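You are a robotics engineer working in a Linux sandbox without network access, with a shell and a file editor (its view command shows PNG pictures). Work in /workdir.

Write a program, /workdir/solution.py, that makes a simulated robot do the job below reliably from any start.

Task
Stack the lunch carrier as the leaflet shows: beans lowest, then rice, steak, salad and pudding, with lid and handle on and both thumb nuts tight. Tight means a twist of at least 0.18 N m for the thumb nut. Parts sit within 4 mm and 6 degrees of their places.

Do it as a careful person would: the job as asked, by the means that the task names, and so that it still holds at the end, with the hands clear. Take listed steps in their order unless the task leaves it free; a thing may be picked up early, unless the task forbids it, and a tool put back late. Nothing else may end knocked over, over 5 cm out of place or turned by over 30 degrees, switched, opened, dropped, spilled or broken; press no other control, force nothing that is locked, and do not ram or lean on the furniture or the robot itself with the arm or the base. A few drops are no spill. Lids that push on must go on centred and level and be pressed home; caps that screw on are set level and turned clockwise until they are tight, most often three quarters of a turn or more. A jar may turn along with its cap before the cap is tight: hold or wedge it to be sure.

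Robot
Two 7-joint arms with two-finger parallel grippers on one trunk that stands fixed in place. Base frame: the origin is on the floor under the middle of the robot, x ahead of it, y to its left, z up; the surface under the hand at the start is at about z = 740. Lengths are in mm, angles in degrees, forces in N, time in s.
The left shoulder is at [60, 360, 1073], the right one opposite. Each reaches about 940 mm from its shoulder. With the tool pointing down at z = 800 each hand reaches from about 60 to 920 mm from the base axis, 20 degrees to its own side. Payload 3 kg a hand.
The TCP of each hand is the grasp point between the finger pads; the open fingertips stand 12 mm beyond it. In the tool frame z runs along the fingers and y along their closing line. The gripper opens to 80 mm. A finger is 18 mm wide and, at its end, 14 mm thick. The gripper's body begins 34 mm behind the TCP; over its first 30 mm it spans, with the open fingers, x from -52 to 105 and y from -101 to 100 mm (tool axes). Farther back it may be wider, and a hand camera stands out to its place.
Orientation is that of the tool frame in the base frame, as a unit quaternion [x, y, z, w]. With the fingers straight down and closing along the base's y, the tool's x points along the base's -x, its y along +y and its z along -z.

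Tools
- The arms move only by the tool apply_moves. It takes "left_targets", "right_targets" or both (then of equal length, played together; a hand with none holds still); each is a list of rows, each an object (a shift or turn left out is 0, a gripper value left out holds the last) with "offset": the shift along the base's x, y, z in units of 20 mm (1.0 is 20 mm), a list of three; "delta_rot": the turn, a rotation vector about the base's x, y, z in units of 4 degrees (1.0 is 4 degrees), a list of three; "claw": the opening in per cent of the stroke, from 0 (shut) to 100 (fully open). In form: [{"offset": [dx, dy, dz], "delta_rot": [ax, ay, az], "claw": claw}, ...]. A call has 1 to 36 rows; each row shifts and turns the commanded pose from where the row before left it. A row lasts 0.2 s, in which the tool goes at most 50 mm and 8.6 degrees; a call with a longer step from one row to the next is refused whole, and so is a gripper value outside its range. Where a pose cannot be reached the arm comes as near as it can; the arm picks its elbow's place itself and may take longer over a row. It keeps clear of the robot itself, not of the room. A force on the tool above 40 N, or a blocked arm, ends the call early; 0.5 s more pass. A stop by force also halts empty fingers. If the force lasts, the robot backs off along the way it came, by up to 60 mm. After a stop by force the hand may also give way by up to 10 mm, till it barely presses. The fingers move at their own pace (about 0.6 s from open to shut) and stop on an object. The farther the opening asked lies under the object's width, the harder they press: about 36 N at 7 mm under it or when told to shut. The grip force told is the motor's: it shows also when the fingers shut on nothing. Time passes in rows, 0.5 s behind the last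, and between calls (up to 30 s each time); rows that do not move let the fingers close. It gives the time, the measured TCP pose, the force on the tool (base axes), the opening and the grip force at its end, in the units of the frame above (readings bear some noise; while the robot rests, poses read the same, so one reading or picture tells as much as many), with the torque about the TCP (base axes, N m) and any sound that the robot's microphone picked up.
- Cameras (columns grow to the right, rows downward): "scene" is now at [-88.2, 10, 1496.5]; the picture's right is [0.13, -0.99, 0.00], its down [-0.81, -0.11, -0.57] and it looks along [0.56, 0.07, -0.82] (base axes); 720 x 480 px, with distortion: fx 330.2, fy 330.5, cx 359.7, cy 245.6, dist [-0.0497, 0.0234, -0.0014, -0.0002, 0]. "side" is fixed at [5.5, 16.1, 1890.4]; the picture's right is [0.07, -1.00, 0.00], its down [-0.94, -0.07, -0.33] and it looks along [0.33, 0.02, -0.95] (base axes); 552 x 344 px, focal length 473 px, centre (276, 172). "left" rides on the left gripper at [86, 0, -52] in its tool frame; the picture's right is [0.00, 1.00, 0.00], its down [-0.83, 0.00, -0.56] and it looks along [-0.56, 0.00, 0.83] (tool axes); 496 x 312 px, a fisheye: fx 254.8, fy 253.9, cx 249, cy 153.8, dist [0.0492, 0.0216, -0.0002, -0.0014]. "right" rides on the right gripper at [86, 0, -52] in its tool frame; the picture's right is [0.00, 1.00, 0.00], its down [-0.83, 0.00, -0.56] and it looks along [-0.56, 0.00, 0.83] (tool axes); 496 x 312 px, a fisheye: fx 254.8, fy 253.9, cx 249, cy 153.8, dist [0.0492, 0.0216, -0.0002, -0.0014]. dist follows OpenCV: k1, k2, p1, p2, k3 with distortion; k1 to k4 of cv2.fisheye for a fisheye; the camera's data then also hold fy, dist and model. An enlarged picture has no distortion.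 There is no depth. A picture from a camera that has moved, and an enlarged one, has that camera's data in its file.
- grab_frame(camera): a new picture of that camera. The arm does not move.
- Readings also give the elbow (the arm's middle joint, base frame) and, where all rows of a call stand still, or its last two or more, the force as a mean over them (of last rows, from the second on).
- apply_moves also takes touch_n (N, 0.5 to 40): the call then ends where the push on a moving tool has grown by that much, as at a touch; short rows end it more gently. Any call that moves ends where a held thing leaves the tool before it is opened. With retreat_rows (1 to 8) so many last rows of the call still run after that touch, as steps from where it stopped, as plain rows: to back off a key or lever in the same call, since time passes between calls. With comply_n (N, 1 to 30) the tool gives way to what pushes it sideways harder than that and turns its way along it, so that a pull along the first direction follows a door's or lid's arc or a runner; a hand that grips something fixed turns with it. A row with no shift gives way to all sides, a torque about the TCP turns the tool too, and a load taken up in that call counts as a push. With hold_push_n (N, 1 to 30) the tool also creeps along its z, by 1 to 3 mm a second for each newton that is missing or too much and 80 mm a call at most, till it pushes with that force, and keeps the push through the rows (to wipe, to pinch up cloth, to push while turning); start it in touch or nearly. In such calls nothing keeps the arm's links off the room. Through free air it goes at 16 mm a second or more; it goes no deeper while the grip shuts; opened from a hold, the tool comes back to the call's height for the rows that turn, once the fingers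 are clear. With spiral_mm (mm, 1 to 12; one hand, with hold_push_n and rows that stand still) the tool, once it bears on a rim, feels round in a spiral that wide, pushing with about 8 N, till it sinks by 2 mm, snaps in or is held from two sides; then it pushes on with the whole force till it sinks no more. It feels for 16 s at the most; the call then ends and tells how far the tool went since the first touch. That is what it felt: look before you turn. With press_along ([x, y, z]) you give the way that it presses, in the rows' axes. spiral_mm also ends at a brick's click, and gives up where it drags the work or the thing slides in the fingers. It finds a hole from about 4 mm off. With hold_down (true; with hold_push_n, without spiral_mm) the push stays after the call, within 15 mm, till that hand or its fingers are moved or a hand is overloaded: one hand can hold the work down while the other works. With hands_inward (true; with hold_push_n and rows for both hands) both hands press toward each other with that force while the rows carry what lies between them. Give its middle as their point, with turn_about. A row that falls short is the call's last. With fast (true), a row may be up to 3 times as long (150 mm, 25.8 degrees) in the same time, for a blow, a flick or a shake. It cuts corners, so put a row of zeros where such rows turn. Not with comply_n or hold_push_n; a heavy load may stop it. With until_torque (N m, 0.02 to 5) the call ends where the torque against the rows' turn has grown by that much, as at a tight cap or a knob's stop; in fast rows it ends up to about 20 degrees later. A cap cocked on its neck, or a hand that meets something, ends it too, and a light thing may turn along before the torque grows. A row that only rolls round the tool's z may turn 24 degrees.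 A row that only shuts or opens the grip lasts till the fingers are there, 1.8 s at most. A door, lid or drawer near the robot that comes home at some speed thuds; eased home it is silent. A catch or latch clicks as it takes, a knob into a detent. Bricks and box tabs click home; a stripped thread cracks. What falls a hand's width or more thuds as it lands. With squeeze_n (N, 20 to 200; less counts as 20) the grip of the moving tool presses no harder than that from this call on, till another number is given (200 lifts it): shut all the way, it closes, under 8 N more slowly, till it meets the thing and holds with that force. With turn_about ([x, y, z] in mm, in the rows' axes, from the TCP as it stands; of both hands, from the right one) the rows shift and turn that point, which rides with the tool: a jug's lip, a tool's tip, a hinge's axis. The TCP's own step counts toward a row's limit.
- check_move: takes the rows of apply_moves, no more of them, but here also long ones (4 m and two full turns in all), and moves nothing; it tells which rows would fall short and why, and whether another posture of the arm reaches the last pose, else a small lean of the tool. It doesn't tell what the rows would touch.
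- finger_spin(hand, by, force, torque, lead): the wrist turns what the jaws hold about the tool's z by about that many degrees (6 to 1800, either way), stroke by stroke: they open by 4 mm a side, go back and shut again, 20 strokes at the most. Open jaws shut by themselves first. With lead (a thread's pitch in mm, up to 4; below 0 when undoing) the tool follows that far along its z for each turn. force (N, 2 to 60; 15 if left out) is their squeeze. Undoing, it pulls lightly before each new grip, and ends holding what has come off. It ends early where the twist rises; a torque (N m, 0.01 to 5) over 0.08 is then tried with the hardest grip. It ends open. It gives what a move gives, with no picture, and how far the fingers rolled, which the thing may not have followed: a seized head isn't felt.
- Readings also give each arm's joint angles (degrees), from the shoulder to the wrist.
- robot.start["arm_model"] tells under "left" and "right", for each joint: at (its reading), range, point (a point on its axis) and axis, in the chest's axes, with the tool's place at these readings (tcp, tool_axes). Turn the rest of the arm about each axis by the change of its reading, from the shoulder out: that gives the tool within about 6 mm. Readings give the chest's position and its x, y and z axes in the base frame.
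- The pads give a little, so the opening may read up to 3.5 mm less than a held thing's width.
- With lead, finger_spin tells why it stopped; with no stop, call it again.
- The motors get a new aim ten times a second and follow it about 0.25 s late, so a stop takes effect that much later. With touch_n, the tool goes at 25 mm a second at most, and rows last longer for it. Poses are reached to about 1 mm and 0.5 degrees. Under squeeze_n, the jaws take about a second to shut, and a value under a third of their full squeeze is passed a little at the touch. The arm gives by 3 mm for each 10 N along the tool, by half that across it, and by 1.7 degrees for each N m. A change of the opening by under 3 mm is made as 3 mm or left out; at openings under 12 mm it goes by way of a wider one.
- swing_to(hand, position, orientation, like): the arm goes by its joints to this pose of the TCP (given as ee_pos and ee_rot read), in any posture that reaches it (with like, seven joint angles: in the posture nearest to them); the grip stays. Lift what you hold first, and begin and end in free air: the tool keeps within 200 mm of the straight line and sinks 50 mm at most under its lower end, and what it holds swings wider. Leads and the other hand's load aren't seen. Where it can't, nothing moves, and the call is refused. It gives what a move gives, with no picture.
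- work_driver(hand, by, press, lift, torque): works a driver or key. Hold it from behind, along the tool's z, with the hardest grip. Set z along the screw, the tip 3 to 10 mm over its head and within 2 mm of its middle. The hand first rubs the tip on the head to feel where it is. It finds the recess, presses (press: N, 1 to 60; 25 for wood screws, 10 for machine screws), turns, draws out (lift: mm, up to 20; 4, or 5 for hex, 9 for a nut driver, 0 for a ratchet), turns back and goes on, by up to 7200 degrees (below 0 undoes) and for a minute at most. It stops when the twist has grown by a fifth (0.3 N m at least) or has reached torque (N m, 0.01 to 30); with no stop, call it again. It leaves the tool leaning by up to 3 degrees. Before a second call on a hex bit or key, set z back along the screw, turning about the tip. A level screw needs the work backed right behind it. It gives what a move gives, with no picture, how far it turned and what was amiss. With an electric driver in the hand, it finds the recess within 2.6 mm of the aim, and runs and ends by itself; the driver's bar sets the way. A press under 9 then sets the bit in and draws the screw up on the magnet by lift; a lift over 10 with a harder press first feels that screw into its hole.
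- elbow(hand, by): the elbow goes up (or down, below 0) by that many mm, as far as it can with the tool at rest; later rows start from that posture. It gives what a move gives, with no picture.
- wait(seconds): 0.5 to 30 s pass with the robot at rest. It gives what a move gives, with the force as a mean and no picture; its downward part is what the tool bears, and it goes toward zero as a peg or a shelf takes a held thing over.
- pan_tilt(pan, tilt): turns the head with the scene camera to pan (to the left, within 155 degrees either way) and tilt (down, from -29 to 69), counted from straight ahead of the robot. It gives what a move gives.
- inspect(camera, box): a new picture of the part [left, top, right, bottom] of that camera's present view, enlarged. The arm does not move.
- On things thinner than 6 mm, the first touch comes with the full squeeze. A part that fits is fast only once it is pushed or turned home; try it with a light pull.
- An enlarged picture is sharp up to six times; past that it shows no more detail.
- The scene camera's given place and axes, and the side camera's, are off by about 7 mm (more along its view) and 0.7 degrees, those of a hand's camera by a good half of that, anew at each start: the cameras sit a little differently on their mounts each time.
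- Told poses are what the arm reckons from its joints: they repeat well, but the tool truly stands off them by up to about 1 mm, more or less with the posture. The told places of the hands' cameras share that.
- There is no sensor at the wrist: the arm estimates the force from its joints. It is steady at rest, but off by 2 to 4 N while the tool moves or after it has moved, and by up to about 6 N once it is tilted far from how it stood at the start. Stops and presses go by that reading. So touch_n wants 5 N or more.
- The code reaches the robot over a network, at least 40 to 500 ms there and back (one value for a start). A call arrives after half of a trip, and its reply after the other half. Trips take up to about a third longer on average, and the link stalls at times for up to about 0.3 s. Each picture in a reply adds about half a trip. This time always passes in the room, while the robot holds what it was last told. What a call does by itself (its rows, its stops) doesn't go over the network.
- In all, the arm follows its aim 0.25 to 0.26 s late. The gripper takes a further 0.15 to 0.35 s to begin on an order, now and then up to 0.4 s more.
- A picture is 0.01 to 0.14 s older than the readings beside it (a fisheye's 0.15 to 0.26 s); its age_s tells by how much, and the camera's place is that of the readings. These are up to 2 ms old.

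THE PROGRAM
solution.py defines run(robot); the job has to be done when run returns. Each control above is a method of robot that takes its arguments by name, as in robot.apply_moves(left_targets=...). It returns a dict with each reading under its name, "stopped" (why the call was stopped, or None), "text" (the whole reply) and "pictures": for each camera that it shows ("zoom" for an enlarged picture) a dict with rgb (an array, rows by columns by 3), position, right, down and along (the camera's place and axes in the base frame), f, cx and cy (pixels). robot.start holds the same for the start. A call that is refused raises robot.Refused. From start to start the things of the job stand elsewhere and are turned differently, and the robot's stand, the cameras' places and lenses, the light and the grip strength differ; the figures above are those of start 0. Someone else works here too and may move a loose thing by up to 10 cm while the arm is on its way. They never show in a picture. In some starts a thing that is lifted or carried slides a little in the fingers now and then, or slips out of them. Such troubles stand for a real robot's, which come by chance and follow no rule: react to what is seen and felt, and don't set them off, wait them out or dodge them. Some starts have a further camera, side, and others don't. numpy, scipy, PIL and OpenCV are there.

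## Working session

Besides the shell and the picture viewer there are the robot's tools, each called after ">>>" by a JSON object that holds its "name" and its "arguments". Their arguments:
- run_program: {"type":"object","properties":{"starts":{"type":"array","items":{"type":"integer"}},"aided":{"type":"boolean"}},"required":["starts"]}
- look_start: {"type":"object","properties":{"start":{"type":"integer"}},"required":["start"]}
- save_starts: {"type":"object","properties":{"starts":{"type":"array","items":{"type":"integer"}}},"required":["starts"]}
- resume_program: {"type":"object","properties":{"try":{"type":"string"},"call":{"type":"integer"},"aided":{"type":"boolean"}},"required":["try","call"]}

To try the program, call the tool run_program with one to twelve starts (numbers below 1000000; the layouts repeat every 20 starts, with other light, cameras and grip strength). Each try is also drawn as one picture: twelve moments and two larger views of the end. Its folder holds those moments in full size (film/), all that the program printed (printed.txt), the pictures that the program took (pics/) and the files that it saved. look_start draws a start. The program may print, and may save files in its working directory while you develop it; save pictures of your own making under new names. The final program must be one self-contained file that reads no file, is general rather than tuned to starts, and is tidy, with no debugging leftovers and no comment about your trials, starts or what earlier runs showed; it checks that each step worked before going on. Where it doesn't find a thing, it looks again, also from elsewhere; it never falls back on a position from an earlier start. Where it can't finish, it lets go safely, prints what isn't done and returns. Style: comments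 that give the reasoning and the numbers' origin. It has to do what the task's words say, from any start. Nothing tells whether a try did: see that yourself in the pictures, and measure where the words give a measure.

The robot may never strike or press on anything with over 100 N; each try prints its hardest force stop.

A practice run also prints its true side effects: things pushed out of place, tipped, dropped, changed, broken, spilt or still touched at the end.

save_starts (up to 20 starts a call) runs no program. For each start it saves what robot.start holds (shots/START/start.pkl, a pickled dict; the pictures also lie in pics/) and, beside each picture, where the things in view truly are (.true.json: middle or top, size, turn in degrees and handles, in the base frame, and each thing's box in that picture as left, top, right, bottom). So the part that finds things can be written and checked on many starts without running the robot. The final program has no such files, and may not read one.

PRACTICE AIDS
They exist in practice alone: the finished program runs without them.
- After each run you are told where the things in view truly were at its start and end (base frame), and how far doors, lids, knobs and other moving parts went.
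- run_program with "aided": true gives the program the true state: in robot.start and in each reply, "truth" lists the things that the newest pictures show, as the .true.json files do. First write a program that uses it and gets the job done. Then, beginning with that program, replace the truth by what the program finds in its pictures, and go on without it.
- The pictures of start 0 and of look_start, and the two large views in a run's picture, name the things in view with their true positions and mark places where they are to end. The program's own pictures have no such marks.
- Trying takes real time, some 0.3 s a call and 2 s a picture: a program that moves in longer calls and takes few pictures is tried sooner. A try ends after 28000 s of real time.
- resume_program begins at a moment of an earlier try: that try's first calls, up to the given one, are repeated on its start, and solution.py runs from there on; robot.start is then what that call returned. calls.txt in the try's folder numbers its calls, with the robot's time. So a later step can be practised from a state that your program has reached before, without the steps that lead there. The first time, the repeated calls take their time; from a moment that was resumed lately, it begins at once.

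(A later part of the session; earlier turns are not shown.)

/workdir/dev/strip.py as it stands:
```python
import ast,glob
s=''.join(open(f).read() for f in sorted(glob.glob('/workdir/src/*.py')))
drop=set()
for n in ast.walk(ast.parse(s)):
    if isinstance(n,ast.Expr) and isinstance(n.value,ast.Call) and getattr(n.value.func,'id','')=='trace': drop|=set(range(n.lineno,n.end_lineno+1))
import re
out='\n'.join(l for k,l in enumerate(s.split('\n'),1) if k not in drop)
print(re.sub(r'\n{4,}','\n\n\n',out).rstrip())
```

```bash
cd /workdir && ls && wc -l src/*.py && cat build.sh && cat dev/u0.py
```

```text
build.sh
dev
mont.py
pics
runs
shots
solution.py
src
src_v1
src_v2
src_v3
src_v4
start0
  101 src/a_geom.py
  319 src/b_shapes.py
  355 src/c_fit.py
  288 src/d_arm.py
  273 src/e_scene.py
  188 src/f_plan.py
  486 src/g_job.py
 2010 total
#!/bin/sh
# ./build.sh            final program (trace calls stripped)
# ./build.sh dev [STATE.pkl] [EXTRA.py]   with tracing, optionally resumed from a checkpoint
cd /workdir
if [ "$1" = dev ]; then
  cat src/*.py dev/trace.py > solution.py; shift
  for f in "$@"; do case $f in
    *.pkl) python3 -c "import base64,sys;print('import base64;STATE=pickle.loads(base64.b64decode(%r))'%base64.b64encode(open('$f','rb').read()))" >> solution.py;;
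    *) cat $f >> solution.py;; esac; done
else
  python3 dev/strip.py > solution.py
fi
python3 -m pyflakes solution.py 2>/dev/null; python3 -c "import solution"
from p0 import *
for k,idx,turn,hd in ((3,7,(180,0,0),0),(5,7,(90,0,0),30),(5,8,(90,0,0),120),(9,7,(90,0,0),250),(12,7,(180,0,0),0),(3,6,(95,0,0),40),(3,6,(95,0,0),130),(3,5,(180,0,0),40),(3,4,(87,0,0),40),(3,4,(33,0,0),100)):
    j=job_for(k); s=j.scene; P=j.planner; t=s.loose[idx]
    s.stack.shape=Stack(s.stack.shape.layers+[(p.shape,p.seat*UP) for p in s.loose[:min(idx,7)]]); s.loose=s.loose[min(idx,7):]
    t.pose=upright(*t.pose[:2,3],740,hd)@t.shape.lying(turn); t0=time.time()
    try: arm,g=P.hold(t)
    except Setback as e: print(k,t.name,turn,e); continue
    held=inverse(g.pose); c,tool=P.spot(arm,t,held,g.opening); new=tool@held
    put(arm,arm.within_reach(shifted(t.pose@g.pose,P.lift(t)*UP))); arm.held=held; way=arm.arc(arm.pose,shifted(tool,P.lift(t)*UP),10)
    print(k,t.name,turn,arm.name,t.pose[:2,3].round(),'->',new[:2,3].round(),f'lean {lean_of(t.pose@g.pose):.0f}->{lean_of(tool):.0f} tilt {tilt_of(new):.0f} w {g.width} gap {apply(new,t.shape.hull)[:,2].min()-740:.1f} tcp {tool[2,3]-740:.0f} c {c:.1f}',P.passable(arm,t,way),len(way),arm.posture(tool)[0].round(),f'{time.time()-t0:.0f}s',flush=True)
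```

```bash
cd /workdir && cat src/a_geom.py src/b_shapes.py
```

```text
import collections
import contextlib
import itertools
import math

import cv2
import numpy as np
from scipy import ndimage
from scipy.spatial.transform import Rotation

# --------------------------------------------------------------------------------------------
# Poses: 4 x 4 matrices, in mm and degrees
# --------------------------------------------------------------------------------------------

UP = np.array([0.0, 0.0, 1.0])


def rigid(position=(0, 0, 0), turn=(0, 0, 0)):
    """The pose at a position, turned by a rotation vector."""
    pose = np.eye(4)
    pose[:3, :3] = cv2.Rodrigues(np.radians(np.asarray(turn, float)))[0]
    pose[:3, 3] = position
    return pose


def upright(x, y, z, yaw):
    return rigid((x, y, z), (0, 0, yaw))


def pointing_down(x, y, z, yaw):
    """A tool pose with the fingers straight down and the tool's x along the heading yaw."""
    return upright(x, y, z, yaw) @ rigid(turn=(180, 0, 0))


def shifted(pose, step):
    return rigid(step) @ pose


def raised(pose, z):
    return shifted(pose, (0, 0, z - pose[2, 3]))


def turned(pose, angle):
    """The pose turned about the vertical through its own origin."""
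    return upright(*pose[:3, 3], angle) @ shifted(pose, -pose[:3, 3])


def turns_of(pose, angles):
    return [turned(pose, angle) for angle in angles]


def apply(pose, points):
    return np.asarray(points, float) @ pose[:3, :3].T + pose[:3, 3]


def placed(poses, points):
    """The points, carried by each of many poses: poses by points by 3."""
    return np.einsum("...ij,bj->...bi", poses[..., :3, :3], points) + poses[..., None, :3, 3]


def inverse(pose):
    return np.linalg.inv(pose)


def yaw_of(pose):
    return math.degrees(math.atan2(pose[1, 0], pose[0, 0]))


def tilt_of(pose):
    """The angle between a pose's z and the upright."""
    return math.degrees(math.acos(np.clip(pose[2, 2], -1, 1)))


def lean_of(tool):
    """The angle by which the fingers are off pointing straight down."""
    return 180 - tilt_of(tool)


def wrap(angle, period=360.0):
    return (angle + period / 2) % period - period / 2


def unit(vectors):
    return vectors / np.maximum(np.linalg.norm(vectors, axis=-1, keepdims=True), 1e-9)


def dot(a, b):
    return np.sum(a * b, axis=-1)


def step_between(a, b):
    """Shift and rotation vector, in the base's axes, that lead from pose a to pose b."""
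    turn = Rotation.from_matrix(b[:3, :3] @ a[:3, :3].T).as_rotvec(degrees=True)
    return b[:3, 3] - a[:3, 3], turn


def apart(a, b):
    """The distance between two poses on the table's plane."""
    return float(np.linalg.norm(a[:2, 3] - b[:2, 3]))




# --------------------------------------------------------------------------------------------
# The carrier's parts, as measured in enlarged pictures. Each has its origin in the middle of
# its underside, z up and its holes along x.
# --------------------------------------------------------------------------------------------

ROD = 70.0       # from the carrier's middle to each rod, and so to each hole
TIP = 244.0      # height of the rods' tips

# sense: +1 if the tone rises toward the right of the edge's run, -1 if it falls, 0 if either.
Edge = collections.namedtuple("Edge", "name points sense")
Solid = collections.namedtuple("Solid", "low high is_round")
# The tool's pose in the part's frame, the part's width there, and the opening to come with.
Grip = collections.namedtuple("Grip", "pose width opening")
WIDE = (0, 10, -10, 20, -20, 30, -30)    # leans for grips that need not thread the part


def ring(x, z, radius, start=0, end=360, count=40):
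    angles = np.radians(np.linspace(start, end, count, endpoint=False))
    return np.stack([x + radius * np.cos(angles), radius * np.sin(angles), z + 0 * angles], 1)


def arc(name, *args, **keywords):
    return Edge(name, ring(*args, **keywords), 0)


def line(name, start, end, count):
    return Edge(name, np.linspace(start, end, count), 0)


def bearing(eye, x=0.0):
    return math.degrees(math.atan2(eye[1], eye[0] - x))


def elevation(eye):
    return math.degrees(math.atan2(eye[2], math.hypot(*eye[:2])))


def flanks(name, x, radius, low, high, eye, count):
    """The two outlines of an upright cylinder, as the eye sees it."""
    half = math.degrees(math.acos(min(1.0, radius / max(math.hypot(eye[0] - x, eye[1]), 1e-6))))
    feet = ring(x, low, radius, bearing(eye, x) - half, bearing(eye, x) + 3 * half, 2)
    return [line(name, foot, foot + (high - low) * UP, count) for foot in feet]


def ears(z, hole, sweep):
    """The two holes and, over sweep degrees, the outlines of the ears round them."""
    return [edge for x, out in ((ROD, 0), (-ROD, 180)) for edge in (
        arc("hole", x, z, hole, count=24),
        arc("ear", x, z, 11, out - sweep / 2, out + sweep / 2, count=36))]


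def drum(x, radius, low, high):
    return Solid(np.array([x - radius, -radius, low]), np.array([x + radius, radius, high]), True)


def block(low, high):
    return Solid(np.array(low, float), np.array(high, float), False)


def pinch(seat, width, opening, leans=(0, 10, -10)):
    """Grips at the pose seat: the fingers come down its z and close along its y, either way round.

    They also lean about the closing line; 10 degrees move the wrist by 36 mm, for things at the
    ends of the arms' reach. A fingertip's corner then goes no deeper than the upright tip.
    """
    return [Grip(seat @ pointing_down(0, 0, 12 * math.cos(a) + 9 * abs(math.sin(a)) - 12, yaw)
                 @ rigid(turn=(0, lean, 0)), width, opening)
            for yaw in (0, 180) for lean, a in zip(leans, np.radians(leans))]


def all_round(grips, angles):
    """The grips, turned about the part's z by each of the angles."""
    return [grip._replace(pose=upright(0, 0, 0, a) @ grip.pose) for a in angles for grip in grips]


def rings(*circles):
    return np.vstack([ring(x, z, radius, count=16 if radius > 12 else 8) for x, z, radius in circles])


def bosses(*heights):
    return [(x, z, 11) for x in (ROD, -ROD) for z in heights]


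class Shape:
    solids = []             # lie just inside the part: what it hides from view
    bulk = []               # lie just outside it: what the arm keeps clear of
    hull = None             # points on its outside: what it rests on and bumps with
    grips = []              # the grips by which it is threaded onto the rods
    holds = []              # the grips by which it is moved on the table, however it lies
    core = 55.0             # nothing else can lie within this distance of its middle
    yaws = range(0, 180, 4)         # the turns in which it looks different
    rough_yaws, step = [0], 6.0     # the turns and the grid that do to notice it on the table
    holes = [(ROD, 0, 0), (-ROD, 0, 0)]    # where the rods enter it
    behind_hand = True      # whether the camera's own hand can hide it
    rests = [(0, 0, 0)]     # the turns from upright in which it can lie on the bare table
    leanings = []           # further turns, for when it has fallen against something

    def edges(self, eye):
        """The outlines that it shows to an eye at this place in its own frame."""
        raise NotImplementedError

    def patches(self, eye):
        """(points, tint) for surfaces of a telling colour; TopView explains the tints."""
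        return []

    def middle(self, pose):
        return apply(pose, (self.hull.min(0) + self.hull.max(0)) / 2)

    def lying(self, turn):
        """Its pose at a turn from upright, resting on the origin with its middle over it."""
        pose = rigid(turn=turn)
        return shifted(pose, (*-self.middle(pose)[:2], -apply(pose, self.hull)[:, 2].min()))


class Pan(Shape):
    solids = [drum(0, 52.6, 0, 39)]
    bulk = [drum(0, 56, 0, 42), block((-81, -11, 0), (81, 11, 34))]
    # A pan is wider than the jaws, so it is pinched by its wall, midway between the ears.
    # The fingertips then stay 3 mm above the food.
    grips = all_round(pinch(rigid((0, 54, 40)), 4.3, 20), (0, 180))
    # Also elsewhere on the wall and, when it lies on its side, across foot and rim.
    holds = (all_round(pinch(rigid((0, 54, 40)), 4.3, 20, WIDE), (0, 25, 50, 130, 155, 180, 205, 230, 310, 335))
             + all_round(pinch(rigid((0, 46, 21), (-90, 0, 0)), 42, 70, [0]), range(0, 360, 15)))
    hull = rings((0, 0, 51), (0, 42, 55), *bosses(30, 34))
    holes = [(ROD, 0, 30), (-ROD, 0, 30)]
    rests, leanings = [(0, 0, 0), (87, 0, 0)], [(tilt, 0, 0) for tilt in (6, 20, 34, 48)]

    def __init__(self, food, wall):
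        self.food, self.wall = food, wall

    def edges(self, eye):
        # The rim is a dark wire, 1.2 mm in radius: it shows one edge to either side.
        wire = ring(0, 41.1, 54.0, count=120)
        side = 1.2 * unit(np.cross(np.cross(UP, wire), eye - wire))
        edges = [Edge("rim", wire + side, 1), Edge("rim", wire - side, -1)] + ears(34, 4.0, 240)
        if elevation(eye) < 20:
            edges += [arc("foot", 0, 4, 53, count=120), *flanks("wall", 0, 53, 6, 28, eye, 20)]
        return edges

    def patches(self, eye):
        food = np.vstack([ring(0, 26, r, count=r // 2) for r in (10, 24)])
        wall = ring(0, 14, 53, bearing(eye) - 45, bearing(eye) + 45, 12)
        return [(food, self.food)] * (elevation(eye) > 20) + [(wall, self.wall)] * (elevation(eye) < 73)


class Lid(Shape):
    solids = [drum(0, 14.5, 0, 21), drum(0, 55, 0, 8)] + [drum(x, 10.3, 0, 23) for x in (ROD, -ROD)]
    bulk = [drum(0, 56, 0, 12), block((-81, -16, 0), (81, 16, 24))]
    # By the knob, the fingertips 2.5 mm above the dome; both bosses are then in the camera's view.
    grips = pinch(rigid((0, 0, 26)), 30.8, 50)
    # By the knob any way round; upside down, by a boss.
    holds = (all_round(pinch(rigid((0, 0, 26)), 30.8, 50, WIDE), range(0, 180, 30))
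             + all_round(pinch(rigid((ROD, 0, 6), (180, 0, 0)), 22, 44, WIDE), (0, 180)))
    hull = rings((0, 0, 50), (0, 9, 56), (0, 24, 15), *bosses(0, 24))
    rests, leanings = [(0, 0, 0), (180, 0, 0)], [(tilt, 0, 0) for tilt in (6, 20, 34, 48, 165)]

    def edges(self, eye):
        near = bearing(eye)
        if eye[2] < 0:
            return [arc("disc", 0, 8, 56, count=100)] + ears(0, 3.9, 360)
        return ([arc("disc", 0, 9, 56, count=100), arc("knob", 0, 22, 15.8, near + 100, near + 260)]
                + flanks("knob", 0, 15.8, 17, 22, eye, 6) + ears(24, 3.9, 360))

    def patches(self, eye):
        return [(ring(0, 22, 8, count=12), (-0.06, -0.09, -0.85))] * (elevation(eye) > 0)


class Handle(Shape):
    solids = [block((-30, -5, 30), (30, 5, 41)), block((-64, -10.3, 0), (64, 10.3, 5))] + [
        block((x - 1.5, -7, 7), (x + 1.5, 7, 43)) for x in (29.5, -29.5)]
    bulk = [block((-81, -11, 0), (81, 11, 6)), block((-32, -9, 0), (32, 9, 44))]
    # Across its two posts: the camera then sees it broadside, with both holes.
    grips = pinch(upright(0, 0, 34, 90), 62, 80)
    # Also by the wood and, when it lies on its side, across the posts again.
    holds = (pinch(upright(0, 0, 34, 90), 62, 80, WIDE) + pinch(rigid((0, 0, 35.5)), 15, 36, WIDE)
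             + all_round(pinch(rigid((0, 7, 34), (-90, 0, 0)) @ rigid(turn=(0, 0, 90)), 62, 80, WIDE), (0, 180)))
    hull = np.vstack([rings(*bosses(0, 6)), list(itertools.product((-31, 31), (-8, 8), (6, 43.5)))])
    core, rough_yaws, step = 11.0, range(0, 180, 10), 5.0
    rests = [(0, 0, 0), (95, 0, 0)]
    leanings = [(roll, pitch, 0) for roll, pitch in ((0, 8), (25, 0), (50, 0), (75, 0), (115, 0), (90, 10))]

    def edges(self, eye):
        # The wooden grip is a level cylinder, 7.7 mm in radius, with its axis 35.5 mm up.
        toward = math.atan2(eye[2] - 35.5, eye[1])
        half = math.acos(7.7 / math.hypot(eye[2] - 35.5, eye[1]))
        wood = [(7.7 * math.cos(a), 35.5 + 7.7 * math.sin(a)) for a in (toward + half, toward - half)]
        edges = ([line("wood", (-25, y, z), (25, y, z), 30) for y, z in wood]
                 + [line("plate", (-60, y, 5.8), (60, y, 5.8), 50) for y in (11, -11)]
                 + ears(5.8 * (eye[2] > 0), 3.9, 200))
        # From above the shiny posts show several edges side by side, which would mislead a fit.
        if elevation(eye) < 25:
            side = np.sign(eye[1])
            edges += [line("plate", (-60, 11 * side, 0), (60, 11 * side, 0), 50)] + [
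                line("post", (x, 8 * side, 8), (x, 8 * side, 42), 20) for x in (-31, -28, 28, 31)]
        return edges

    def patches(self, eye):
        return [(np.linspace((-20, 0, 35.5), (20, 0, 35.5), 12), (0.33, 0.26, -0.15))]


class Nut(Shape):
    """A knurled disc on a narrow hub, which has to be at the bottom."""
    solids = [drum(0, 12.5, 5, 12), drum(0, 7.5, 0.5, 5)]
    bulk = [drum(0, 14, 0, 14)]
    core, yaws, step = 11.0, [0], 2.5
    grips = all_round(pinch(rigid((0, 0, 15)), 25.5, 42), range(0, 180, 30))
    # Also upside down and on its side. There the fingers keep toward its top, so that its hub
    # stands out past their tips when they turn it over.
    holds = (all_round(pinch(rigid((0, 0, 15)), 25.5, 42, WIDE)
                       + pinch(rigid((0, 0, -1), (180, 0, 0)), 25.5, 42, WIDE), range(0, 180, 15))
             + all_round(pinch(rigid((4, 0, 12), (0, 90, 0)), 25.5, 42, WIDE), (90, 270)))
    hull = rings((0, 0, 13), (0, 14, 13))
    holes = [(0, 0, 0)]
    rests, leanings = [(0, 0, 0), (90, 0, 0), (180, 0, 0)], [(tilt, 0, 0) for tilt in (20, 45, 135, 160)]

    def edges(self, eye):
        # The knurl has 24 teeth, 0.3 mm either way of this radius; odd counts sample them evenly.
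        near = bearing(eye)
        edges = [arc("hole", 0, 14, 3.25, count=30), *flanks("knurl", 0, 13.75, 5, 12, eye, 12),
                 arc("knurl", 0, 13 if eye[2] > 0 else 4.25, 13.5, near + 120, near + 240, 61),
                 *(arc("knurl", 0, z, 13.5, near - 45, near + 45, 47) for z in (13, 4.25))]
        if elevation(eye) < 15:
            edges += [arc("hub", 0, 0, 8.3, count=90), arc("hub", 0, 3.3, 8.3, near - 60, near + 60, 30),
                      arc("hole", 0, 0, 4.0, near - 90, near + 90, 20)]
        return edges

    def patches(self, eye):
        return [(ring(0, 14 * (eye[2] > 0), 9, count=12) if abs(elevation(eye)) > 25
                 else ring(0, 9, 13, bearing(eye) - 40, bearing(eye) + 40, 12), (0.24, 1.22, -0.42))]


class Plate(Shape):
    """The foot of the frame."""
    solids = [drum(0, 59, 0, 6)]
    bulk = [drum(0, 60, 0, 7), block((-81, -11, 0), (81, 11, 7))]

    def edges(self, eye):
        return [arc("plate", 0, 7, 60, start, start + 156, 60) for start in (12, 192)]

    def patches(self, eye):
        return [(ring(0, 7, 35, count=12), (-0.08, 0.03, 0.15))]


class Tips(Shape):
    """The threaded ends of the rods, down to the height low."""

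    def __init__(self, places=(ROD, -ROD), low=TIP - 23):
        self.places, self.low = places, low

    def edges(self, eye):
        return [edge for x in self.places for edge in
                [arc("tip", x, TIP, 2, count=24)] + flanks("rod", x, 3, self.low, TIP - 3, eye, 20)]


class Stack(Shape):
    """The frame with what is on it so far; of that, only the top part is looked for."""
    # The empty frame is light enough to lift by one rod, with the jaws bearing its moment.
    holds = all_round(pinch(upright(ROD, 0, TIP - 8, 90), 6, 24), (0, 180))
    hull = rings((0, 0, 60), *bosses(0))
    rough_yaws = range(0, 180, 10)

    def __init__(self, layers=((Plate(), np.zeros(3)),)):
        """layers: (shape, place) of the foot and of each part on it."""
        self.layers = list(layers)
        # The lid hides the pans, as each pan hides those under it; handle and nuts hide little.
        cover = max(k for k, (shape, _) in enumerate(layers) if shape.core == Shape.core)
        self.shown = self.layers[cover:]
        self.solids = [Solid(s.low + place, s.high + place, s.is_round)
                       for shape, place in self.shown for s in shape.solids]
        self.bulk = [Solid(s.low + place * (1, 1, 0), s.high + place, s.is_round)
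                     for shape, place in self.layers[:1] + self.shown for s in shape.bulk]
        self.height = max(s.high[2] for s in self.bulk if s.high[0] > ROD > s.low[0] + ROD)
        self.bulk += [drum(x, 3, 0, TIP) for x in (ROD, -ROD)]
        self.rods = Tips(low=self.height + 3)

    def edges(self, eye):
        # The nuts are left out, since their height changes as they are turned.
        return self.rods.edges(eye) + [e._replace(points=e.points + place) for shape, place in self.shown
                                       if not isinstance(shape, Nut) for e in shape.edges(eye - place)]

    def patches(self, eye):
        shape, place = self.shown[0]
        return [(points + place, tint) for points, tint in shape.patches(eye - place)]


class Leaflet(Shape):
    """A white board, 420 by 300 mm, that faces the robot and leans back by 28 degrees."""
    bulk = [block((x, -210, 0), (193, 210, z)) for x, z in ((0, 70), (35, 135), (70, 200), (105, 265))]
    core, yaws, rough_yaws, step = 0.0, range(-30, 31), range(-28, 29, 4), 8.0

    def edges(self, eye):
        return [line("foot", (0, -205, 2), (0, 205, 2), 80)] + [
            line("side", (5, y, 10), (106, y, 200), 40) for y in (210, -210)]

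    def patches(self, eye):
        return [(np.linspace((15, -190, 28), (15, 190, 28), 15), (-0.02, -0.09, 0.63))]


class Fingers(Shape):
    """In the tool's frame: each finger's end, and the seams between its dark pad and its body."""
    behind_hand = False

    def __init__(self, opening):
        self.half = opening / 2

    def edges(self, eye):
        lines = [((9.3, 4, 9.9), (9.3, 12.5, 9.9), 0), ((9.3, 9, 9), (9.3, 9, -4), -1),
                 ((8, 7.2, -5.9), (-8, 7.2, -5.9), -1)]
        return [Edge("finger", (np.linspace(start, end, 14) + (0, self.half, 0)) * (1, side, 1), side * sense)
                for side in (1, -1) for start, end, sense in lines]


def hand_solids(opening):
    """In the tool's frame: the fingers and the gripper's body, which block the camera's view."""
    half = opening / 2
    return [block((-11, half, -40), (11, half + 26, 13)), block((-11, -half - 26, -40), (11, -half, 13)),
            block((-25, -100, -90), (22, 100, -35))]
```

```bash
cd /workdir && cat src/c_fit.py
```

```text
# --------------------------------------------------------------------------------------------
# Fitting edge models to pictures
# --------------------------------------------------------------------------------------------

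FULL_EDGE = 0.12     # a step in log brightness that is surely an edge
FAINT_EDGE = 0.025   # a step no larger than the table's speckle gives along a line
ROUGH = (2.5, 1.5, 1.0, 0.6, 0.6)    # mm within which a fit seeks its edges, round by round
FINE = (1.0, 0.6, 0.5)


def camera_pose(picture):
    """The told pose of a picture's camera: x to the right, y down, z along the view."""
    pose = np.eye(4)
    u, _, vt = np.linalg.svd(np.stack([picture[k] for k in ("right", "down", "along")], 1))
    pose[:3, :3], pose[:3, 3] = u @ vt, picture["position"]
    return pose


class View:
    """An enlarged, hence undistorted, picture. mount corrects the camera's told pose."""

    def __init__(self, picture, mount=np.eye(4), tool=None, opening=0.0):
        self.told = camera_pose(picture)
        self.pose = self.told @ mount
        self.tool, self.opening = tool, opening
        self.f = float(picture["f"])
        # The told centre counts from the picture's corner, the arrays from a pixel's middle.
        self.centre = np.array([picture["cx"], picture["cy"]], np.float32) - 0.5
        self.rgb = picture["rgb"].astype(np.float32)
        self.size = np.array(self.rgb.shape[1::-1])
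        # On a log scale an edge counts by its ratio of brightness, whatever the exposure;
        # the added 20 levels keep the grain in dark places from counting.
        self.tone = cv2.GaussianBlur(np.log(self.rgb + 20), (0, 0), 0.8)
        self.fields = {}

    def grain(self, blur):
        """Edge directions, as (cos, sin) of twice their angle, seen at a blur in pixels.

        A clean edge gives length 1; speckle and food, with edges every way, give about 0.
        Returns the field and the factor by which it is smaller than the picture.
        """
        level = max(0, round(2 * math.log2(blur)))
        if level not in self.fields:
            shrink = 2 ** (level / 2)
            small = cv2.resize(self.tone, None, fx=1 / shrink, fy=1 / shrink,
                               interpolation=cv2.INTER_AREA)
            gx, gy = (cv2.Sobel(small, cv2.CV_32F, *d, scale=0.25) for d in ((1, 0), (0, 1)))
            tensor = np.stack([gx * gx - gy * gy, 2 * gx * gy, gx * gx + gy * gy], 2).mean(3)
            tensor = cv2.GaussianBlur(tensor, (0, 0), 0.7)
            self.fields[level] = tensor[..., :2] / (tensor[..., 2:] + (FULL_EDGE / 2) ** 2), shrink
        return self.fields[level]

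    def project(self, seen):
        """Pixels of points given in the camera's own frame."""
        return self.f * seen[..., :2] / np.maximum(seen[..., 2:], 1.0) + self.centre

    def pixels(self, points):
        return self.project(apply(inverse(self.pose), points))

    def swept(self, points, shifts):
        """Pixels of the points at each of many shifts: shifts by points by 2."""
        into = inverse(self.pose)
        return self.project(apply(into, points).astype(np.float32)[None]
                            + (shifts @ into[:3, :3].T).astype(np.float32)[:, None])

    def discord(self, shape, pose, shifts):
        """How far the colours speak against the shape at each shift; close up, edges suffice."""
        return 0.0

    def covers(self, pixels, margin=2):
        return np.all((pixels >= margin) & (pixels <= self.size - 1 - margin), axis=-1)

    def behind_hand(self, points):
        """Which of the points the camera's own fingers or gripper hide."""
        if self.tool is None:
            return np.zeros(len(points), bool)
        into_tool = inverse(self.tool)
        return hidden(apply(into_tool, points), apply(into_tool, self.pose[:3, 3]),
                      hand_solids(self.opening))


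def sample(image, pixels, border=cv2.BORDER_REPLICATE):
    pixels = np.asarray(pixels, np.float32)
    return cv2.remap(image, pixels[..., 0], pixels[..., 1], cv2.INTER_LINEAR, borderMode=border)


def hidden(points, eye, solids):
    """Which points one of the solids hides from the eye."""
    ray = eye - points
    ray[np.abs(ray) < 1e-6] = 1e-6
    out = np.zeros(len(points), bool)
    for low, high, is_round in solids:
        near, far = np.sort([(low - points) / ray, (high - points) / ray], axis=0)
        if is_round:
            off, flat = points[:, :2] - np.add(low, high)[:2] / 2, ray[:, :2]
            a, b = dot(flat, flat), dot(off, flat)
            root = np.sqrt(np.maximum(b * b - a * (dot(off, off) - (high[0] - low[0]) ** 2 / 4), 0))
            near[:, 0], far[:, 0] = (-b - root) / a, (-b + root) / a
        out |= np.maximum(near.max(1), 0) < np.minimum(far.min(1), 1)
    return out


class Probes:
    """The visible points of a shape's edges in one view, with their normals in the picture."""

    def __init__(self, shape, view, pose, screens=()):
        """screens: further (shape, pose) that may stand in the line of sight."""
        eye = apply(inverse(pose), view.pose[:3, 3])
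        edges = shape.edges(eye)
        counts = [len(e.points) for e in edges]
        points = np.vstack([e.points for e in edges])
        tangents = np.vstack([np.gradient(e.points, axis=0) for e in edges])
        world = apply(pose, points)
        pixels = view.pixels(world)
        along = unit(view.pixels(apply(pose, points + 0.01 * tangents)) - pixels)
        depth = apply(inverse(view.pose), world)[:, 2]
        keep = view.covers(pixels, 4) & (depth > 20) & ~hidden(points, eye, shape.solids)
        if shape.behind_hand:
            keep &= ~view.behind_hand(world)
        for other, place in screens:
            into = inverse(place)
            keep &= ~hidden(apply(into, world), apply(into, view.pose[:3, 3]), other.solids)
        self.view, self.keep = view, keep
        self.points, self.pixels, self.along = points[keep], pixels[keep], along[keep]
        # With rows growing downward this normal points to the right of the edge's run.
        self.normal = np.stack([-self.along[:, 1], self.along[:, 0]], 1)
        self.scale = view.f / depth[keep]
        self.edge = np.repeat(np.arange(len(edges)), counts)[keep]
        self.sense = np.repeat([e.sense for e in edges], counts)[keep]
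        self.name = np.repeat([e.name for e in edges], counts)[keep]

    def contrast(self, offsets):
        """The step in tone across each probe at these offsets (pixels) along its normal.

        Neighbours on an edge are averaged first: that cancels the table's speckle, not the edge.
        """
        grid = self.pixels[:, None] + offsets[None, :, None] * self.normal[:, None]
        step = (sample(self.view.tone, grid + self.normal[:, None])
                - sample(self.view.tone, grid - self.normal[:, None]))
        index = np.flatnonzero(self.keep)
        total, count = step.copy(), np.ones(len(step))
        for k in (1, 2):
            joined = (index[k:] - index[:-k] == k) & (self.edge[k:] == self.edge[:-k])
            total[k:] += step[:-k] * joined[:, None, None]
            total[:-k] += step[k:] * joined[:, None, None]
            count[k:] += joined
            count[:-k] += joined
        step = total / count[:, None, None]
        strength = np.sqrt(np.mean(step ** 2, axis=2))
        return np.where(step.sum(2) * self.sense[:, None] < 0, 0.0, strength)

    def search(self, reach):
        """Find each probe's edge within reach (mm) of where it is expected."""
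        self.reach = np.clip(reach * self.scale, 2.0, 60.0)
        if not len(self.points):
            self.shift = self.weight = np.zeros(0)
            return self
        width = int(self.reach.max()) + 1
        offsets = np.arange(-width, width + 1.0)
        c = self.contrast(offsets)
        peak = (c[:, 1:-1] >= c[:, :-2]) & (c[:, 1:-1] > c[:, 2:])
        away = offsets[None, 1:-1] / self.reach[:, None]
        merit = peak * np.sqrt(c[:, 1:-1]) * np.exp(-0.7 * away ** 2) * (np.abs(away) <= 1)
        rows, best = np.arange(len(c)), merit.argmax(1) + 1
        before, at, after = c[rows, best - 1], c[rows, best], c[rows, best + 1]
        self.shift = offsets[best] + 0.5 * (after - before) / np.maximum(
            2 * at - before - after, 1e-6) * (merit.max(1) > 0)
        self.weight = np.clip(at / FULL_EDGE, 0, 1) * (at > FAINT_EDGE) * (merit.max(1) > 0)
        return self

    def misses(self, seen_from):
        """Pixels by which the edges found lie off the shape, at this pose in the camera's frame."""
        pixels = self.view.project(apply(seen_from, self.points))
        return dot(pixels - self.pixels, self.normal) - self.shift

    def hits(self):
        """Which probes have an edge within a pixel and a quarter, or 0.25 mm if that is more."""
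        return (self.weight > 0) & (np.abs(self.shift) < np.maximum(1.25, 0.25 * self.scale))


def grid(step, *halves):
    """Shifts on a grid, up to each half either way along x, y and z."""
    spans = [np.arange(-round(half / step), round(half / step) + 1) * step for half in halves]
    return np.stack(np.meshgrid(*spans, indexing="ij"), -1)


def scan(shape, views, poses, step, half, rise=0.0, screens=()):
    """Matches of a shape at these poses, each shifted by up to half sideways and by rise upright.

    Returns the peaks as (score, pose), best first. The score is 1 if every edge is there,
    and about 0 by chance.
    """
    cells = grid(step, half, half, rise)
    shifts = cells.reshape(-1, 3)
    scores = np.zeros((len(poses), len(shifts)))
    for score, pose in zip(scores, poses):
        count = 0
        for view in views:
            probes = Probes(shape, view, pose, screens)
            if not len(probes.points):
                continue
            some = slice(None, None, math.ceil(len(probes.points) / 120))
            field, shrink = view.grain(0.7 * step * np.median(probes.scale))
            pixels = view.swept(apply(pose, probes.points[some]), shifts)
            found = sample(field, (pixels + 0.5) / shrink - 0.5, cv2.BORDER_CONSTANT)
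            nx, ny = probes.normal[some].T
            score += found[..., 0] @ (nx * nx - ny * ny) + found[..., 1] @ (2 * nx * ny)
            count += len(nx)
        score[:] = score / max(count, 20) - views[0].discord(shape, pose, shifts)
    best = scores.max(0)
    peaks = np.flatnonzero(best == ndimage.maximum_filter(best.reshape(cells.shape[:3]), 7).ravel())
    return [(float(best[k]), shifted(poses[scores[:, k].argmax()], shifts[k]))
            for k in peaks[np.argsort(-best[peaks])][:5]]


def adjust(probes, seen_from, x, sigma):
    """Least squares for the unknowns x, each held to zero within its sigma.

    seen_from(x) gives, for each set of probes, the shape's pose in the camera's frame.
    """
    def misses(values):
        return np.concatenate([p.misses(t) for p, t in zip(probes, seen_from(values))])

    weight = np.concatenate([p.weight for p in probes])
    reach = np.concatenate([p.reach for p in probes])
    x, free = x.copy(), np.flatnonzero(sigma)
    now = misses(x)
    slope = np.stack([(misses(x + 0.01 * np.eye(len(x))[k]) - now) / 0.01 for k in free], 1)
    prior, step = sigma[free] ** -2.0, np.zeros(len(free))
    for share in (0.6, 0.4, 0.25, 0.25, 0.25):
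        # Cauchy weights drop the probes that took a neighbouring edge. Neighbours share their
        # pixels, so about five probes count as one measurement good to a pixel.
        w = 0.2 * weight / (1 + ((now + slope @ step) / np.maximum(share * reach, 0.6)) ** 2)
        step = -np.linalg.solve(slope.T @ (w[:, None] * slope) + np.diag(prior),
                                slope.T @ (w * now) + prior * x[free])
    x[free] += step
    return x


class Fit:
    """A shape's pose, refined in one or more views from a guess.

    sigma says how far the guess may be off along and about the axes of the pivot, a pose
    that is the shape's own unless given.
    """

    def __init__(self, shape, views, guess, sigma, reaches, screens=(), pivot=None):
        x, sigma = np.zeros(6), np.array(sigma, float)
        cameras = [inverse(v.pose) for v in views]
        pivot = guess if pivot is None else pivot
        offset = inverse(pivot) @ guess

        def pose(values):
            return pivot @ rigid(values[:3], values[3:]) @ offset

        def probes(reach):
            return [Probes(shape, v, pose(x), screens).search(reach) for v in views]

        for reach in reaches:
            x = adjust(probes(reach), lambda values: [c @ pose(values) for c in cameras], x, sigma)
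        final = probes(reaches[-1])
        self.pose = pose(x)
        self.hits = np.concatenate([p.hits() for p in final])
        self.names = np.concatenate([p.name for p in final])

    def share(self, *names):
        """The share of the visible edges (with these names) that the pictures confirm."""
        chosen = np.isin(self.names, names) if names else np.ones(len(self.hits), bool)
        return float(self.hits[chosen].sum() / max(chosen.sum(), 8))

    def evidence(self):
        """Ranks rival fits: a confirmed point counts for one, and a missing one for 1.5 against."""
        return self.hits.sum() - 1.5 * (~self.hits).sum()


def best_first(scored):
    return sorted(scored, key=lambda entry: -entry[0])


def headings(pose, yaws):
    """The pose at each heading in which it looks different; yaws are those of a level one."""
    return [upright(0, 0, 0, yaw) @ pose for yaw in (yaws if abs(pose[2, 2]) > 0.999 else range(0, 360, 10))]


def tumbled(shape, views, place, turn):
    """Fits of a shape that lies at about this turn from upright, within 20 mm over or under a place."""
    level, fits = turn in shape.rests, []
    poses = [shifted(pose, place) for pose in headings(shape.lying(turn), shape.yaws)]
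    spins = [rigid(turn=(0, 0, yaw)) for yaw in shape.yaws if shape.core == Shape.core] or [np.eye(4)]
    nudges = [rigid(turn=t) for t in grid(4, *(0, 0, 4) if level else (4, 4, 4)).reshape(-1, 3)]
    for _, pose in scan(shape, views, poses, shape.step, 8 * shape.step, 20)[:2]:
        pose = scan(shape, views, [pose @ spin for spin in spins], 1.5, 4.5, 4.5)[0][1]
        pivot = rigid(shape.middle(pose))
        pose = scan(shape, views, [pivot @ nudge @ inverse(pivot) @ pose for nudge in nudges], 1.5, 4.5, 4.5)[0][1]
        fit = Fit(shape, views, pose, (5, 5, 5, *[0.3 if level else 5] * 2, 5), (3.5, *ROUGH), pivot=pivot)
        # Views from different postures disagree by up to a millimetre, so each also counts alone.
        singles = [Fit(shape, [view], fit.pose, (1, 1, 1, 0.3, 0.3, 0.3), ROUGH[1:]) for view in views]
        fit.hits, fit.names = (np.concatenate([getattr(f, k) for f in [fit] + singles]) for k in ("hits", "names"))
        fits.append(fit)
    return fits


class TopView(View):
    """One camera's enlarged pictures, joined as if it looked straight down at the table.

    A tint is a colour against the table's: the logs of red to green, of green to blue and of
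    brightness. The light and the camera's colour cast drop out of it.
    """
    FAR, NEAR, SIDE = 1350, 150, 1000    # bounds on the table's plane; a pixel is 1 mm there

    def __init__(self, views, table):
        eye = views[0].pose[:3, 3]
        size = (2 * self.SIDE, self.FAR - self.NEAR)
        picture = dict(position=eye, right=(0, -1, 0), down=(-1, 0, 0), along=(0, 0, -1),
                       f=eye[2] - table, cx=self.SIDE - eye[1], cy=self.FAR - eye[0])
        corners = np.array([(x, y, table) for x in (self.FAR, self.NEAR) for y in (self.SIDE, -self.SIDE)])
        in_top = np.float32([(-0.5, -0.5), (size[0] - 0.5, -0.5), (-0.5, size[1] - 0.5), np.add(size, -0.5)])
        total = np.zeros((size[1], size[0], 4), np.float32)
        for view in views:
            seen = apply(inverse(view.pose), corners)
            warp = cv2.getPerspectiveTransform(
                np.float32(view.f * seen[:, :2] / seen[:, 2:] + view.centre), in_top)
            total += cv2.warpPerspective(np.dstack([view.rgb, np.ones_like(view.rgb[..., 0])]), warp, size)
        shown = total[..., 3] > 0.5
        rgb = total[..., :3] / np.maximum(total[..., 3:], 0.5)
        middle = np.s_[self.FAR - 800:self.FAR - 240:5, self.SIDE - 620:self.SIDE + 620:5]
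        table_colour = np.median(rgb[middle][shown[middle]], axis=0)
        rgb[~shown] = table_colour
        super().__init__(dict(picture, rgb=rgb))
        self.table, self.shown = table, shown
        r, g, b = cv2.split(np.log((cv2.blur(rgb, (3, 3)) + 5) / (table_colour + 5)))
        self.tints = np.dstack([r - g, g - b, (r + g + b) / 3])

    def discord(self, shape, pose, shifts):
        total = 0.0
        for points, tint in shape.patches(apply(inverse(pose), self.pose[:3, 3])):
            found = np.median(sample(self.tints, self.swept(apply(pose, points), shifts)), axis=1)
            # Shade and gloss change the brightness most, and any tint by about 0.2.
            total += np.maximum(np.linalg.norm((found - tint) * (1, 1, 0.5), axis=1) - 0.2, 0)
        return total

    def find(self, shape, lying=np.eye(4), more=()):
        """Likely places of a shape, on the table or within 100 mm of more places.

        lying is its pose when at the origin. Returns (score, pose, place), best first.
        """
        def near(place, yaws, step, half):
            poses = [shifted(pose, place) for pose in headings(lying, yaws)]
            return [(score, pose, (pose @ inverse(lying))[:3, 3])
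                    for score, pose in scan(shape, [self], poses, step, half)]

        tiles = [(x, y, self.table) for x in range(300, 1000, 200) for y in range(-600, 601, 200)
                 if self.shown[self.FAR - x - 100:self.FAR - x + 100, self.SIDE - y - 100:self.SIDE - y + 100].any()]
        rough = best_first(peak for tile in [*tiles, *more] for peak in near(tile, shape.rough_yaws, shape.step, 100))
        return best_first(near(place, shape.yaws, shape.step / 2.5, 3 * shape.step)[0] for _, _, place in rough[:8])
```

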